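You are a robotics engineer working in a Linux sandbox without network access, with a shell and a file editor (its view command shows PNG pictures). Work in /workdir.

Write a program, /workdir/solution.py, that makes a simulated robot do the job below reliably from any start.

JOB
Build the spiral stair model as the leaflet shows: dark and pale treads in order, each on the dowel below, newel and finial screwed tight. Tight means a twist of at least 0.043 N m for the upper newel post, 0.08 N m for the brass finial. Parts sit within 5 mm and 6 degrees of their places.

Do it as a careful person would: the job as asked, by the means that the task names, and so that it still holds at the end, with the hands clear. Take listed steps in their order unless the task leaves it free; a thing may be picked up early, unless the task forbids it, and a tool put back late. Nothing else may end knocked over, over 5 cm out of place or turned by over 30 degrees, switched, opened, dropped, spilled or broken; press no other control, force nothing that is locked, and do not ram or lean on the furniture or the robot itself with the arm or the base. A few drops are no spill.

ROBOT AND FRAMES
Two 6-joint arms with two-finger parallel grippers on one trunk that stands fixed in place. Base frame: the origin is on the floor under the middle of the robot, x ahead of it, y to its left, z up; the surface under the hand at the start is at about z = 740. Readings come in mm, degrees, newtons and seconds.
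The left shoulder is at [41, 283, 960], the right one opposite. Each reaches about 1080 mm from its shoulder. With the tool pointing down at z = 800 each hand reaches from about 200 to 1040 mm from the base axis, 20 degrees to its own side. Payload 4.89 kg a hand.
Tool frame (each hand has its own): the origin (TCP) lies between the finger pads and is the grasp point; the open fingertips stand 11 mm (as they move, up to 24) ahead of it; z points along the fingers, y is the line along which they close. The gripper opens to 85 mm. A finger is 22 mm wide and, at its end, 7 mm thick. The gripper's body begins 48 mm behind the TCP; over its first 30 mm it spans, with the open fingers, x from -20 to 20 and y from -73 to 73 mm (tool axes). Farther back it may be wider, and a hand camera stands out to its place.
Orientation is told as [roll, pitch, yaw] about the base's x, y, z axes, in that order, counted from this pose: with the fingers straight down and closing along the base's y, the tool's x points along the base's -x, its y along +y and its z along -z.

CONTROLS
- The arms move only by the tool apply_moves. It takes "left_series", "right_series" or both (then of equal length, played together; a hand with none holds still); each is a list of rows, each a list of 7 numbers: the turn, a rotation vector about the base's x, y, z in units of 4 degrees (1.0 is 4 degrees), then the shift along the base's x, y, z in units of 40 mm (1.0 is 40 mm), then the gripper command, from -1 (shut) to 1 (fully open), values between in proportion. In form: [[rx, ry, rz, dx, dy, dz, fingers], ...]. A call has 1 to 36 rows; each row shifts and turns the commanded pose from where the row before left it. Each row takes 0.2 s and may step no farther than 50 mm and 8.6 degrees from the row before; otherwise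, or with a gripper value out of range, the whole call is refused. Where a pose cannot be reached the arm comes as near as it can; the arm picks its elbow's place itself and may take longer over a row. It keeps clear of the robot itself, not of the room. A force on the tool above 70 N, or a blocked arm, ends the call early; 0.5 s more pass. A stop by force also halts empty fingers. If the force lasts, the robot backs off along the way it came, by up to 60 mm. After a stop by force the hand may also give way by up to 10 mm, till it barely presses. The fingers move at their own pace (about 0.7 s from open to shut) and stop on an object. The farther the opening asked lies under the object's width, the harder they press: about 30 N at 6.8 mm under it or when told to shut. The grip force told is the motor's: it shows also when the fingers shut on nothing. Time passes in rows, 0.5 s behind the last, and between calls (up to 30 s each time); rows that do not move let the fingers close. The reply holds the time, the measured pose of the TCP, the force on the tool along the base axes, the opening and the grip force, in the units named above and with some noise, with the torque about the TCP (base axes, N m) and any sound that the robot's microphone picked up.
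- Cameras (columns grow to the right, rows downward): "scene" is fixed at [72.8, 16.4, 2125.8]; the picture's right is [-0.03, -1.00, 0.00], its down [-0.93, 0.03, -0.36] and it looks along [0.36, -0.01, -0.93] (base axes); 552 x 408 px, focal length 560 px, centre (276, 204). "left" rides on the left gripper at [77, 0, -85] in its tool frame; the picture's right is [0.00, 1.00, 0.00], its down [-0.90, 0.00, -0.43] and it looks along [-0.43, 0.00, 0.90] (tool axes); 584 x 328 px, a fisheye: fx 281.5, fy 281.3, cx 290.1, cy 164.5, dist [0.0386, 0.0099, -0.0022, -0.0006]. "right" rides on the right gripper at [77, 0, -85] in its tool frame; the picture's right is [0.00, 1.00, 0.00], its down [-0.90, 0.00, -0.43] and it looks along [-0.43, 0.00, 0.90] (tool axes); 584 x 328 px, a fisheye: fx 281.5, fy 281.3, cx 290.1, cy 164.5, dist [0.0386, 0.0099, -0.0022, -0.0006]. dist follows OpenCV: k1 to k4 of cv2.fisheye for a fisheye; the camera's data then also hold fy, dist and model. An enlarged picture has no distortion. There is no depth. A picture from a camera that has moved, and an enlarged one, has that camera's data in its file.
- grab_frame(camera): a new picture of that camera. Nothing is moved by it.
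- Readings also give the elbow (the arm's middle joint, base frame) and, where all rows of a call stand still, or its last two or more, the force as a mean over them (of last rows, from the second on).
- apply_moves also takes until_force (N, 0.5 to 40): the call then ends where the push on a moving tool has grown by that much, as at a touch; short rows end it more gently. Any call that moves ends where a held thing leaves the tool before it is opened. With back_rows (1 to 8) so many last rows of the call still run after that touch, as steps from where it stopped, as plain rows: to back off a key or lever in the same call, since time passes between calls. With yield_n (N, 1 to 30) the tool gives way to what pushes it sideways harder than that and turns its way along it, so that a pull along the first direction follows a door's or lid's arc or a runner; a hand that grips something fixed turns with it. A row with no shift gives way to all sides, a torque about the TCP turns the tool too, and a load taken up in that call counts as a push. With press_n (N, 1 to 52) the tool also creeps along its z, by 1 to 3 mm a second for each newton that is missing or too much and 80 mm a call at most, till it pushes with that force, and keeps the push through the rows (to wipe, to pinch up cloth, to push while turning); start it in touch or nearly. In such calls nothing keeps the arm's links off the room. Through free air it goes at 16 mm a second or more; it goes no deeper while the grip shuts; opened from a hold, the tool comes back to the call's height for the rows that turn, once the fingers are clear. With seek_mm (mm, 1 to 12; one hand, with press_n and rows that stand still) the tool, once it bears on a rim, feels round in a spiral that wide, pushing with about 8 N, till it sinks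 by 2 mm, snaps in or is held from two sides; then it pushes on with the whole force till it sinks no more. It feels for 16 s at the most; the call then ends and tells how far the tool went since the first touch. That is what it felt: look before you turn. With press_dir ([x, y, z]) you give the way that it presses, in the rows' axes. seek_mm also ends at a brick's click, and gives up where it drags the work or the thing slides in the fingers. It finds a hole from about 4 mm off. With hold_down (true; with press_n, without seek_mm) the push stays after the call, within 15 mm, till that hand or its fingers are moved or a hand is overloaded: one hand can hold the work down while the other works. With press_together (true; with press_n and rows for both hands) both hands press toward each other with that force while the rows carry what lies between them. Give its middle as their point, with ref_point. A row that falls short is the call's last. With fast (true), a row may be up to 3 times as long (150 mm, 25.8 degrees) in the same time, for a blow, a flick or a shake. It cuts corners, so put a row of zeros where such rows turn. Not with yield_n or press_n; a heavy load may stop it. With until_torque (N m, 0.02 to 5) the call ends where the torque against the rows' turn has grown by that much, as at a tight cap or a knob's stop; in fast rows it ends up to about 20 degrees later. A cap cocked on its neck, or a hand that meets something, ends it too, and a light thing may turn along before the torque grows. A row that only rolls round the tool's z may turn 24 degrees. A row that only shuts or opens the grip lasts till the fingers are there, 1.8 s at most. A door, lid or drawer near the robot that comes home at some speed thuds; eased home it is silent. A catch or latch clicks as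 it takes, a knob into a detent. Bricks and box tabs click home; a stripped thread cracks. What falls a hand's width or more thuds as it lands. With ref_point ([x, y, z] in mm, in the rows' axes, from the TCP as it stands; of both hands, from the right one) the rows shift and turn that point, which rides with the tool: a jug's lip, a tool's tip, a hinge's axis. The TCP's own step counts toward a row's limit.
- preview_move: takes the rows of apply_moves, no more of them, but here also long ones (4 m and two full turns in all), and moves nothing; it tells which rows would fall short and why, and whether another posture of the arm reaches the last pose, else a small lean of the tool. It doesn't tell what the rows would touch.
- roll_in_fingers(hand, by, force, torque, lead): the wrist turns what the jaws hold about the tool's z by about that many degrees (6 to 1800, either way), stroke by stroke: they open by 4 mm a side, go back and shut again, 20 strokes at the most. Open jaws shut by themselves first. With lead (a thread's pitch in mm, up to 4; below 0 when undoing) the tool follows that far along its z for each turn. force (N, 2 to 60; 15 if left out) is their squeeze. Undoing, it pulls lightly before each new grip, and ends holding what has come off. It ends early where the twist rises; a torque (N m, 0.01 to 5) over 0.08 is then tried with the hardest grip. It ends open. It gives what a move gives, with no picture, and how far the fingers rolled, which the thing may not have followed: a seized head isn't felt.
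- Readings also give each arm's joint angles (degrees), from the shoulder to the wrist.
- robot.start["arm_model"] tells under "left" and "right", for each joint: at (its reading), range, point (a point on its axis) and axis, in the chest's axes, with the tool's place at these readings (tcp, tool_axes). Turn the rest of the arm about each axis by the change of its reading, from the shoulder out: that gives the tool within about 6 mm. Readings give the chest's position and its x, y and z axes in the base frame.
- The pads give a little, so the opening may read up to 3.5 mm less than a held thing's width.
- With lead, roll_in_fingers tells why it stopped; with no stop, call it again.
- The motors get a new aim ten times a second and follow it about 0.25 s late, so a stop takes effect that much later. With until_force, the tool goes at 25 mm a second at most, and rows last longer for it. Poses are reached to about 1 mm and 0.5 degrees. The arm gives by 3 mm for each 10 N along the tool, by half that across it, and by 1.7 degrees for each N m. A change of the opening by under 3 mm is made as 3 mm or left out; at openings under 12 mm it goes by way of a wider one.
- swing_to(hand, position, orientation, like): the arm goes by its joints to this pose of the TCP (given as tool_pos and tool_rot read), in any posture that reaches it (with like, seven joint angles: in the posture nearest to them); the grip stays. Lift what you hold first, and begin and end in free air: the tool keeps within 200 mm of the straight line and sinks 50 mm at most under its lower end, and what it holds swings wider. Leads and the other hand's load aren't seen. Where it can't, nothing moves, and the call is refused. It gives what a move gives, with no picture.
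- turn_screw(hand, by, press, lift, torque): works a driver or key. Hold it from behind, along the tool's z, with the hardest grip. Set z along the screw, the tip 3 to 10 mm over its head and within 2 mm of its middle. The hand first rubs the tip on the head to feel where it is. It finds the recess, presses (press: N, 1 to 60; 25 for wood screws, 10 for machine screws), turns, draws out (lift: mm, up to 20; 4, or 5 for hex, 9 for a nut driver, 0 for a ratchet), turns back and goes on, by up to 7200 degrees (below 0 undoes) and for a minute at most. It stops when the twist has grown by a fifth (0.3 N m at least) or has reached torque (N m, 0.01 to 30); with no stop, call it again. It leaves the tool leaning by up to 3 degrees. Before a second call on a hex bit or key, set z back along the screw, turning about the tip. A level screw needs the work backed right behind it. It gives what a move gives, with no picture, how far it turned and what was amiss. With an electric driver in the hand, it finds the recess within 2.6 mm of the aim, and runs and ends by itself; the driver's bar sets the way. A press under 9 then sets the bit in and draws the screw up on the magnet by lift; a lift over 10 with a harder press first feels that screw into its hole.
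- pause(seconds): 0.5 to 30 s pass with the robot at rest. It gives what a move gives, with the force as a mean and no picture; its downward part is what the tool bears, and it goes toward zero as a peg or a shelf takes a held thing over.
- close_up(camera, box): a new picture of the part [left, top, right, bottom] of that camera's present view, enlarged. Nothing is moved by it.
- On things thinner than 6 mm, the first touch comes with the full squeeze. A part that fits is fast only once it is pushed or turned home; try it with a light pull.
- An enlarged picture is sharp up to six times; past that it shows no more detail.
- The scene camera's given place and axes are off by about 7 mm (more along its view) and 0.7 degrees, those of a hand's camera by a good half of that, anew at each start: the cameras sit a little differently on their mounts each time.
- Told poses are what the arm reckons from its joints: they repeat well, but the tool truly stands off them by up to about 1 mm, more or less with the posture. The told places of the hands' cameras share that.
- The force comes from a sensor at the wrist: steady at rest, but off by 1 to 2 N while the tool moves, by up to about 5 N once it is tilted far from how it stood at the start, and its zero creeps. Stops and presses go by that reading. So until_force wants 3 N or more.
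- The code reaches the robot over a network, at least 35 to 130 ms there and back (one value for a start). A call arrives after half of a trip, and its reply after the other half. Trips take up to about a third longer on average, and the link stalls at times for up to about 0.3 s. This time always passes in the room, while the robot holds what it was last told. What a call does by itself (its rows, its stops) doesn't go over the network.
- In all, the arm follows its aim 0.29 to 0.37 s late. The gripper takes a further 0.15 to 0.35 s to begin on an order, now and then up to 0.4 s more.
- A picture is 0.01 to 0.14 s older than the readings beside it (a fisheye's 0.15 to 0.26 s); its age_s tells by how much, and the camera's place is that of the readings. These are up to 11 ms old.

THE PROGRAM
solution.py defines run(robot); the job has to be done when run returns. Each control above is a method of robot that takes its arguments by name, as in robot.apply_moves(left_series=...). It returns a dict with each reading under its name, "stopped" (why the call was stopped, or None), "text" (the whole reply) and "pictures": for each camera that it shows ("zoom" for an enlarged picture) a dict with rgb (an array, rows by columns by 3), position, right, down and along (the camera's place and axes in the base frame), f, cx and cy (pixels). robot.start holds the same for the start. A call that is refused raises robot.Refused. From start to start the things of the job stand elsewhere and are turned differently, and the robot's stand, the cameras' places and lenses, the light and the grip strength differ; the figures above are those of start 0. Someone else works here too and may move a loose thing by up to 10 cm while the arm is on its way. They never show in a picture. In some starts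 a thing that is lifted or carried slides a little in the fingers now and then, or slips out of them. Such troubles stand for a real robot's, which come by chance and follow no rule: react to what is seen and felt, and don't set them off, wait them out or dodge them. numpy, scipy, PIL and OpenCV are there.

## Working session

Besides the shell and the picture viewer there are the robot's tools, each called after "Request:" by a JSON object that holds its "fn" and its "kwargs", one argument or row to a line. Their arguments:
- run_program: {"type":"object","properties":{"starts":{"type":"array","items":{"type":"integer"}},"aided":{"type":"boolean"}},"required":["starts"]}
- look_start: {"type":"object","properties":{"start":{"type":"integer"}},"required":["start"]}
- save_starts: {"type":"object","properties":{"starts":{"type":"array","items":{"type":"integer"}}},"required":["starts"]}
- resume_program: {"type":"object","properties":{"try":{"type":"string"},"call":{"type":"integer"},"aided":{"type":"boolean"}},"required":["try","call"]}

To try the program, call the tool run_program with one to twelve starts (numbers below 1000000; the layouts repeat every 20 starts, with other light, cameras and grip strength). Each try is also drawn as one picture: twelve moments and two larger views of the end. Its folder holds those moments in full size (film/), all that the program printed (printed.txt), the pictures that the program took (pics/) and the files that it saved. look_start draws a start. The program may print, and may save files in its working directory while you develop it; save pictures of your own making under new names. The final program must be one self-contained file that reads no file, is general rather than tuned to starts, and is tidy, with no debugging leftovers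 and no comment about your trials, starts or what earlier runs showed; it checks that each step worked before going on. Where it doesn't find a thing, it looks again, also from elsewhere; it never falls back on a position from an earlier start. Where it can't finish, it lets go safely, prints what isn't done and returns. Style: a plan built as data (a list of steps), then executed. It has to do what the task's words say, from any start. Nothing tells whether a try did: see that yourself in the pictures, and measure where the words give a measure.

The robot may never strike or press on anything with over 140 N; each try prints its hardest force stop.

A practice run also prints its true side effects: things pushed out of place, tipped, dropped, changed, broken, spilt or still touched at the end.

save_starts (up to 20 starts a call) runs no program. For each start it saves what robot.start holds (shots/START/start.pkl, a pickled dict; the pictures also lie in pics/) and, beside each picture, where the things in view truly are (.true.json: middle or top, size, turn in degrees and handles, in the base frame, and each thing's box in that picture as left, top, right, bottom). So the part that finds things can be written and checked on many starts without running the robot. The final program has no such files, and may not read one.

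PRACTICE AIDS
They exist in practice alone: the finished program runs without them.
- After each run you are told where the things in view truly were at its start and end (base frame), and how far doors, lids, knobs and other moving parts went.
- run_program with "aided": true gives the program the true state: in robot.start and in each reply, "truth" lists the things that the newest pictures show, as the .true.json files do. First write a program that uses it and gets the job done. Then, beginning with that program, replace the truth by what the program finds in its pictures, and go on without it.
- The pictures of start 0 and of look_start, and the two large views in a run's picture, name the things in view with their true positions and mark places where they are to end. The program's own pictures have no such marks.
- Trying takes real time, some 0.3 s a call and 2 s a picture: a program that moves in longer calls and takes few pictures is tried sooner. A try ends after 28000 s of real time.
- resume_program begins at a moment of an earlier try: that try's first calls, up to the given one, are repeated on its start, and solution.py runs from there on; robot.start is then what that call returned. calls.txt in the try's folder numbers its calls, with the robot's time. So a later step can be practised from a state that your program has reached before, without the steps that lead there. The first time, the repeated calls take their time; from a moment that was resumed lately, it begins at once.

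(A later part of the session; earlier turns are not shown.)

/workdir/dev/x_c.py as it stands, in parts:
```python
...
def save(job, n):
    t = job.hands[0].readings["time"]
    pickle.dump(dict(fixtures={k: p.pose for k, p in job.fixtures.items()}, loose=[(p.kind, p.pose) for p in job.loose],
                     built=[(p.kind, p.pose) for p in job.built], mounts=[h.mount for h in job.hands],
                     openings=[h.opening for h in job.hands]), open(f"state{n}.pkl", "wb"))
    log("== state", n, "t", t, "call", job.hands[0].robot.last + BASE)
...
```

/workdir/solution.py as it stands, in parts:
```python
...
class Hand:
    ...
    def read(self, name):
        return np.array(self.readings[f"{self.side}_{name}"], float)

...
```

```bash
cd /workdir; for d in runs/02[0-9]_* runs/03*; do n=$(cat $d/printed.txt 2>/dev/null | grep -E "slipped out|shifted in" | sed -E 's/the (\w+) part (slipped|has shifted).*/\1:\2/' | tr '\n' ' '); c=$(wc -l < $d/calls.txt); [ -n "$n" ] && echo "$d ($c) $n"; done; echo; for d in runs/02[0-9]_* runs/03*; do c=$(wc -l < $d/calls.txt); [ $c -gt 480 ] && echo $d; done | wc -l; sed -n 1130,1335p solution.py
```

```text
runs/020_start107 (542) pale:slipped 
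runs/021_start111 (160) post:slipped 
runs/021_start117 (302) pale:slipped 
runs/022_start132 (261) post:slipped 
runs/022_start137 (251) pale:slipped 
runs/023_start138 (1029) pale:slipped pale:slipped finial:slipped 
runs/023_start140 (750) pale:has shifted pale:slipped pale:slipped finial:slipped 
runs/023_start144 (1013) dark:slipped pale:slipped finial:slipped 
runs/023_start145 (758) dark:slipped pale:slipped 
runs/023_start146 (732) dark:slipped collar:slipped 
runs/023_start148 (666) pale:has shifted pale:slipped 
runs/026_start150 (738) dark:slipped pale:slipped finial:slipped 
runs/026_start154 (768) pale:slipped pale:slipped 
runs/026_start156 (852) pale:has shifted pale:has shifted pale:has shifted 
runs/026_start158 (657) finial:slipped 
runs/026_start161 (635) pale:slipped pale:slipped 
runs/030_start162 (842) pale:slipped pale:slipped collar:slipped finial:slipped finial:slipped 
runs/030_start163 (594) collar:slipped 
runs/030_start164 (712) pale:slipped pale:slipped pale:slipped 
runs/030_start173 (711) pale:slipped pale:slipped 
runs/032_start175 (814) pale:slipped pale:slipped pale:slipped finial:slipped 
runs/032_start178 (670) dark:slipped 
runs/032_start180 (730) post:has shifted 
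runs/032_start183 (729) pale:slipped pale:slipped 
runs/033_start186 (694) collar:slipped 
runs/033_start188 (667) pale:slipped 
runs/033_start190 (607) finial:slipped 
runs/033_start192 (946) finial:slipped finial:slipped finial:slipped finial:slipped 

68
    def room(self, hand, pose, points):
        """The least room round the hand and what it holds."""
        room = hand.clearance(pose, points, hand.gap)
        if hand.held:
            body = BODIES[hand.held.kind]
            room = min(room, box_distance(carry(inv(pose @ hand.hold), points), np.array([[body.min(0), body.max(0)]])),
                       carry(pose @ hand.hold, body)[:, 2].min() - TABLE)
        return room

    def clear(self, hand, start, goal, points, least):
        return all(self.room(hand, pose, points) > least for pose in hand.line(start, goal, 25))

    def exits(self, hand, pose, lowest, offsets, points):
        """Poses in free air that a straight line joins to this one, each with its cost."""
        least = np.clip(self.room(hand, pose, points) - 1.5, -1, 10)
        ends = [(np.abs(by).sum(), shifted(at_height(pose, max(pose[2, 3], lowest)), by)) for by in offsets]
        return [(cost, end) for cost, end in ends
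                if self.room(hand, end, points) > MARGIN and self.clear(hand, pose, end, points, least)]

    def way(self, hand, start, goal, offsets):
        """The lowest clear way: out into free air, across and in. Empty if there is none."""
        points = self.obstacles()
        lowest = CROSSING if np.linalg.norm((goal - start)[:2, 3]) > 60 else min(start[2, 3], goal[2, 3])
        pairs = product(*(self.exits(hand, pose, lowest, offsets, points) for pose in (start, goal)))
        for (_, out), (_, into) in sorted(pairs, key=lambda pair: pair[0][0] + pair[1][0])[:300]:
            if self.clear(hand, out, into, points, MARGIN):
                return [out, into, goal]
        return []

    def route(self, hand, goal):
        """A clear way to the goal; where there is no direct one, by way of a pose high over the hand's side of the table."""
        home = tool((450, 330 * hand.sign, LOOKOUT), 0)
        for stops, offsets in product(([goal], [home, goal]), (UPWARD, UPWARD + SIDEWARD)):
            ways = [self.way(hand, a, b, offsets) for a, b in zip([hand.pose] + stops, stops)]
            if all(ways):
                return sum(ways, [])
        raise Trouble(f"the {hand.side} hand has no clear way")

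    def travel(self, hand, goal):
        for other in self.hands:
            if other is not hand:
                self.park(other)
        stopped = hand.move(*self.route(hand, goal))
        if hand.held and stopped:
            hand.feel()
            hand.check_hold()
        if stopped or difference(hand.pose, goal)[0] > 6:
            raise Trouble(f"the {hand.side} hand was stopped on its way")

    def park(self, hand):
        goal = tool((360, 540 * hand.sign, LOOKOUT), 0)
        if difference(hand.pose, goal)[0] > 20:
            hand.move(*self.route(hand, goal))

    def nearest_hands(self, point):
        return sorted(self.hands, key=lambda hand: -hand.sign * point[1])

    # ---- looking

    def look(self, points, distance, leans=(22, 5, -12), yaws=ROUND_YAWS, hands=None):
        """An enlarged picture of these points, from the first viewpoint that a hand can take."""
        middle, obstacles = (points.max(0) + points.min(0)) / 2, self.obstacles()
        for farther in (0, 50, 110, 180):
            for lean in leans:
                for hand in hands or self.nearest_hands(middle):
                    for yaw in yaws:
                        pose = looking_at(middle, distance + farther, yaw, lean)
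                        if hand.arm.reaches(pose) and self.room(hand, pose, obstacles) > 22:
                            self.travel(hand, pose)
                            return hand.zoom(points)
        raise Trouble("no viewpoint is within reach")

    def survey(self, spots):
        views = []
        for hand, (x, y, lean) in product(self.hands, spots):
            self.travel(hand, tool((x, y * hand.sign, LOOKOUT), 0, lean))
            if hand.opening < 85:
                hand.jaws(85)
            views.append((hand, hand.enlarge((126, 0, 454, 328))))
        return views

    def plinth_under_stair(self, views, candidate):
        """The plinth, if its edges show where it was or where this candidate is; else None."""
        guesses, fits = [self.plinth.pose], []
        if candidate:
            turns = [candidate.pose @ level((0, 0, 0), yaw) for yaw in (0, 90, 180, 270)]
            guesses.append(min(turns, key=lambda pose: difference(pose, self.plinth.pose)[1]))
        for guess in guesses:
            covers = [carry(guess @ inv(self.plinth.pose), body) for body in self.model_bodies()]
            fits.append(fit_near([view.without(covers) for view in views], Part("plinth", guess), 5, FLAT))
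        seen, share = max(fits, key=lambda fit: fit[1])
        return Part("plinth", level((*seen.pose[:2, 3], PLINTH_TOP), yaw_of(seen.pose))) if share > 0.5 else None

    def take_stock(self, survey):
        """Work out from the survey's pictures where everything is."""
        for hand, view in survey:
            view.pose = view.told @ hand.mount
        views = [view for _, view in survey]
        found = {part.kind: part for part in find_fixtures(views)}
        if self.built:
            found["plinth"] = self.plinth_under_stair(views, found.get("plinth"))
        if not found.get("plinth"):
            raise Trouble("the plinth is not to be seen")
        self.fixtures.update(found)
        views = [view.without(self.model_bodies() + [part.body() for part in [found.get("leaflet")] if part]) for view in views]
        self.loose = [part for part in find_flat_parts(views) if all(np.linalg.norm(part.middle() - at) > 30 for at in self.doubted)]
        self.doubted = []
        views = [view.without(handrails(self.loose)) for view in views]
        if not self.has("post"):
            self.loose += find_standing_post(views, self.fixtures.get("stand"))
        posts = [carry(part.pose, rod(11, -POST_LENGTH, STUD)) for part in self.loose if part.kind == "post"]
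        views = [view.without(posts) for view in views]
        self.loose += find_unknown(views, "brass")
        if self.missing(OUTLINES) > 0:
            sides = [carry(self.plinth.pose, [a, b, a - 24 * UP, b - 24 * UP]) for a, b in zip(PLINTH, np.roll(PLINTH, 1, axis=0))]
            self.loose += find_unknown([view.without(sides + [part.body() for part in self.loose]) for view in views], "wood")

    def calibrate(self, hand):
        """Find how the camera sits on the hand, from several views of one tread."""
        treads = [part for part in self.loose if part.kind in SHADES]
        points = self.obstacles()
        for part in sorted(treads, key=lambda part: np.linalg.norm(part.middle()[:2] - [520, 280 * hand.sign]))[:3]:
            start, fits, six, spread = part.pose, [], np.zeros(12), 1.0
            for yaw, lean, distance, aside in CALIBRATION:
                pose = shifted(looking_at(part.middle(), distance, yaw, lean), (0, aside, 0))
                while self.room(hand, pose, points) < 22 and pose[2, 3] < LOOKOUT:
                    pose = shifted(pose, -20 * pose[:3, :3] @ CAMERA_LOOKS)
                self.travel(hand, pose)
                view = hand.zoom(part.body(), 1.4)
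                seen, share = fit_near([view], part, 8, (9, 9, 5, 0.5, 0.5, 9))
                if share > 0.6:
                    fits.append((view, match_edges(view, MODELS[part.kind], seen.pose, 0.5)[0]))
                    six, spread = fit_mount(fits, start, six)
                    hand.mount, part.pose = nudge(six[:6]), start @ nudge(six[6:])
            if len(fits) >= len(CALIBRATION) - 1 and spread < 0.3:
                return
            hand.mount = np.eye(4)
        raise Trouble(f"the {hand.side} camera could not be calibrated")

    def measure_plinth(self):
        """Look straight down on the plinth; while that is bare, turn its frame to the dowel. False if it is not there."""
        view = self.look(carry(self.plinth.pose, 1.08 * PLINTH), 340)
        seen, share = fit_near([view.without(self.model_bodies())], self.plinth, 6, FLAT)
        if share < 0.45:
            return False
        yaws = (0,) if self.built else (0, 90, 180, 270)
        turns = [level((*seen.pose[:2, 3], PLINTH_TOP), yaw_of(seen.pose) + yaw) for yaw in yaws]
        dowel = HOLE + grid([-1, 0, 1], [-1, 0, 1], [5])
        self.plinth.pose = max(turns, key=lambda pose: np.median(view.sample(view.project(carry(pose, dowel)), tints(view))[:, 0]))
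        return True

    def measure_twist(self):
        """Look straight down on the top step; a clear view also tells where the newel is. False if it is not there."""
        top = self.top_step()
        view = self.look(carry(top.pose, 1.25 * OUTLINES[top.kind]), 240)
        caps = [part.body() for part in self.stair() if part.kind in ("collar", "finial")]
        view = view.without([newel_top(top.pose, self.shoulder())] + caps)
        guesses = [Part(top.kind, top.pose @ level((0, 0, 0), yaw)) for yaw in (0, 5, -5)]
        slack = (9, 9, 0.5, 0.1, DROOP[top.kind], 12)
        seen, share = max((fit_near([view.without(handrails([guess]))], guess, 6, slack) for guess in guesses), key=lambda fit: fit[1])
        if share < 0.45:
            return False
        if share > 0.7:
            self.plinth.pose = level((*seen.pose[:2, 3], PLINTH_TOP), yaw_of(self.plinth.pose))
        self.twist += yaw_of(inv(top.pose) @ seen.pose)
        return True

    def floor_at(self, xy):
        return PLINTH_TOP if np.abs(carry(inv(self.plinth.pose), [*xy, 0])[:2]).max() < PLINTH.max() else TABLE

    def identify_brass(self, thing):
        """Look closely at a brass thing. Returns the part that it is, or None."""
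        xy, long = thing.pose[:2, 3], self.missing(["post"]) > 0
        floor = self.floor_at(xy)
        view = self.look(rod(70 if long else 32, 0, 20) + [*xy, floor], 200).without(self.model_bodies())
        for middle, yaw in Chart([view], floor + 11).blobs("brass", *AREAS["brass"]):
            if np.linalg.norm(middle - xy) < 25:
                part, share = fit_brass(view, middle, yaw, floor, long)
                if share > 0.45:
                    return part
        return None

    def identify_wood(self, thing):
        """Look at a wooden thing from above and from three sides. Returns the part that it is, or None."""
        xy = thing.pose[:2, 3]
        points = rod(75, 0, 40) + [*xy, self.floor_at(xy)]
        views = [self.look(points, 260)]
        views += [self.look(points, 240, (-8, 5), [yaw + by for by in (0, 25, -25, 50, -50)]) for yaw in (0, 120, -120)]
        views = [view.without(self.model_bodies()) for view in views]
        kinds = [kind for kind, like in (("pale", SHADES), ("landing", ["landing"])) if self.missing(like) > 0]
        known = [part for part in self.loose if part.kind in OUTLINES]
        part, share = max((fit_stray(views, kind, xy, self.floor_at(xy), known) for kind in kinds), key=lambda fit: fit[1])
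        if share < 0.45:
            return None
        return Part(shade_of(views[0], part.pose), part.pose) if part.kind in SHADES else part

    def identify(self, kind):
        """Look closely at unknown things for as long as a wooden part, or a brass one of this kind, is missing."""
        for number, thing in enumerate(self.loose):
            if thing.kind == "wood" and self.missing(OUTLINES) > 0:
                self.loose[number] = self.identify_wood(thing) or Part("unknown", thing.pose)
            elif thing.kind == "brass" and kind in DIAMETER and self.missing([kind]) > 0:
                self.loose[number] = self.identify_brass(thing) or thing
        if self.missing(OUTLINES) <= 0:
            self.loose = [part for part in self.loose if part.kind not in ("wood", "unknown")]
```

```bash
cd /workdir; python3 - <<'E'
import glob,re
from PIL import Image, ImageDraw
M=Image.new('RGB',(1280,1280))
for i,s in enumerate(range(186,194)):
    calls=open(f'runs/033_start{s}/calls.txt').read().splitlines()
    last=max(i for i,l in enumerate(calls) if 'roll_in_fingers' in l)
    n=sum('close_up' in l for l in calls[last:])
    z=sorted(glob.glob(f'runs/033_start{s}/pics/*_zoom.png'),key=lambda p:int(p.split('/')[-1].split('_')[0]))
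    for k,p in enumerate((z[-n],z[-1])):
        im=Image.open(p).convert('RGB').resize((320,320))
        ImageDraw.Draw(im).text((5,5),str(s),fill=(255,255,255))
        M.paste(im,((i%2)*640+k*320,(i//2)*320))
M.save('dev/end033.png')
E
cmp solution.py runs/033_start192/solution.py && cmp solution.py runs/032_start174/solution.py && echo "solution.py is the file that ran"; grep -nE "open\(|pickle|truth|imwrite|\.save\(" solution.py; cat runs/032_*/printed.txt runs/033_*/printed.txt | sed -E 's/the \w+ part/the part/' | sort | uniq -c; grep -l "slipped out" runs/032_*/printed.txt runs/033_*/printed.txt | wc -l
```

```text
solution.py is the file that ran
     20 The stair is built and screwed tight.
      1 the part has shifted in the fingers; looking again
     11 the part is not where it was; looking again
     14 the part slipped out; looking again
      1 the right hand has no clear way; looking again
7
```

View /workdir/dev/end033.png

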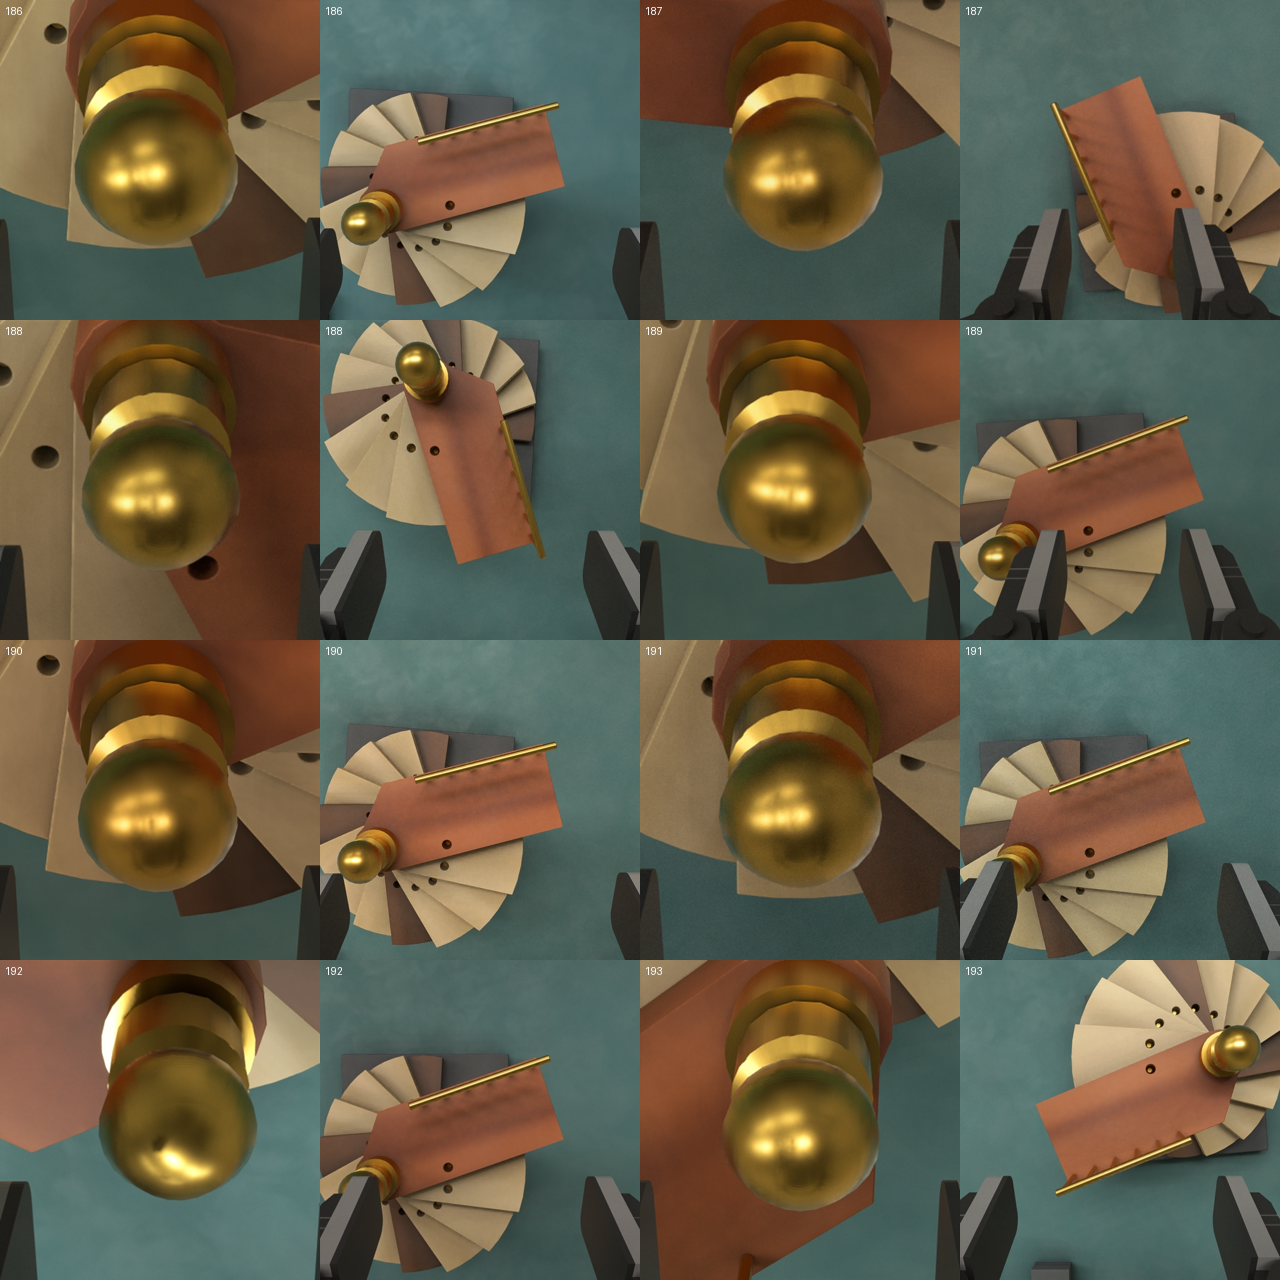

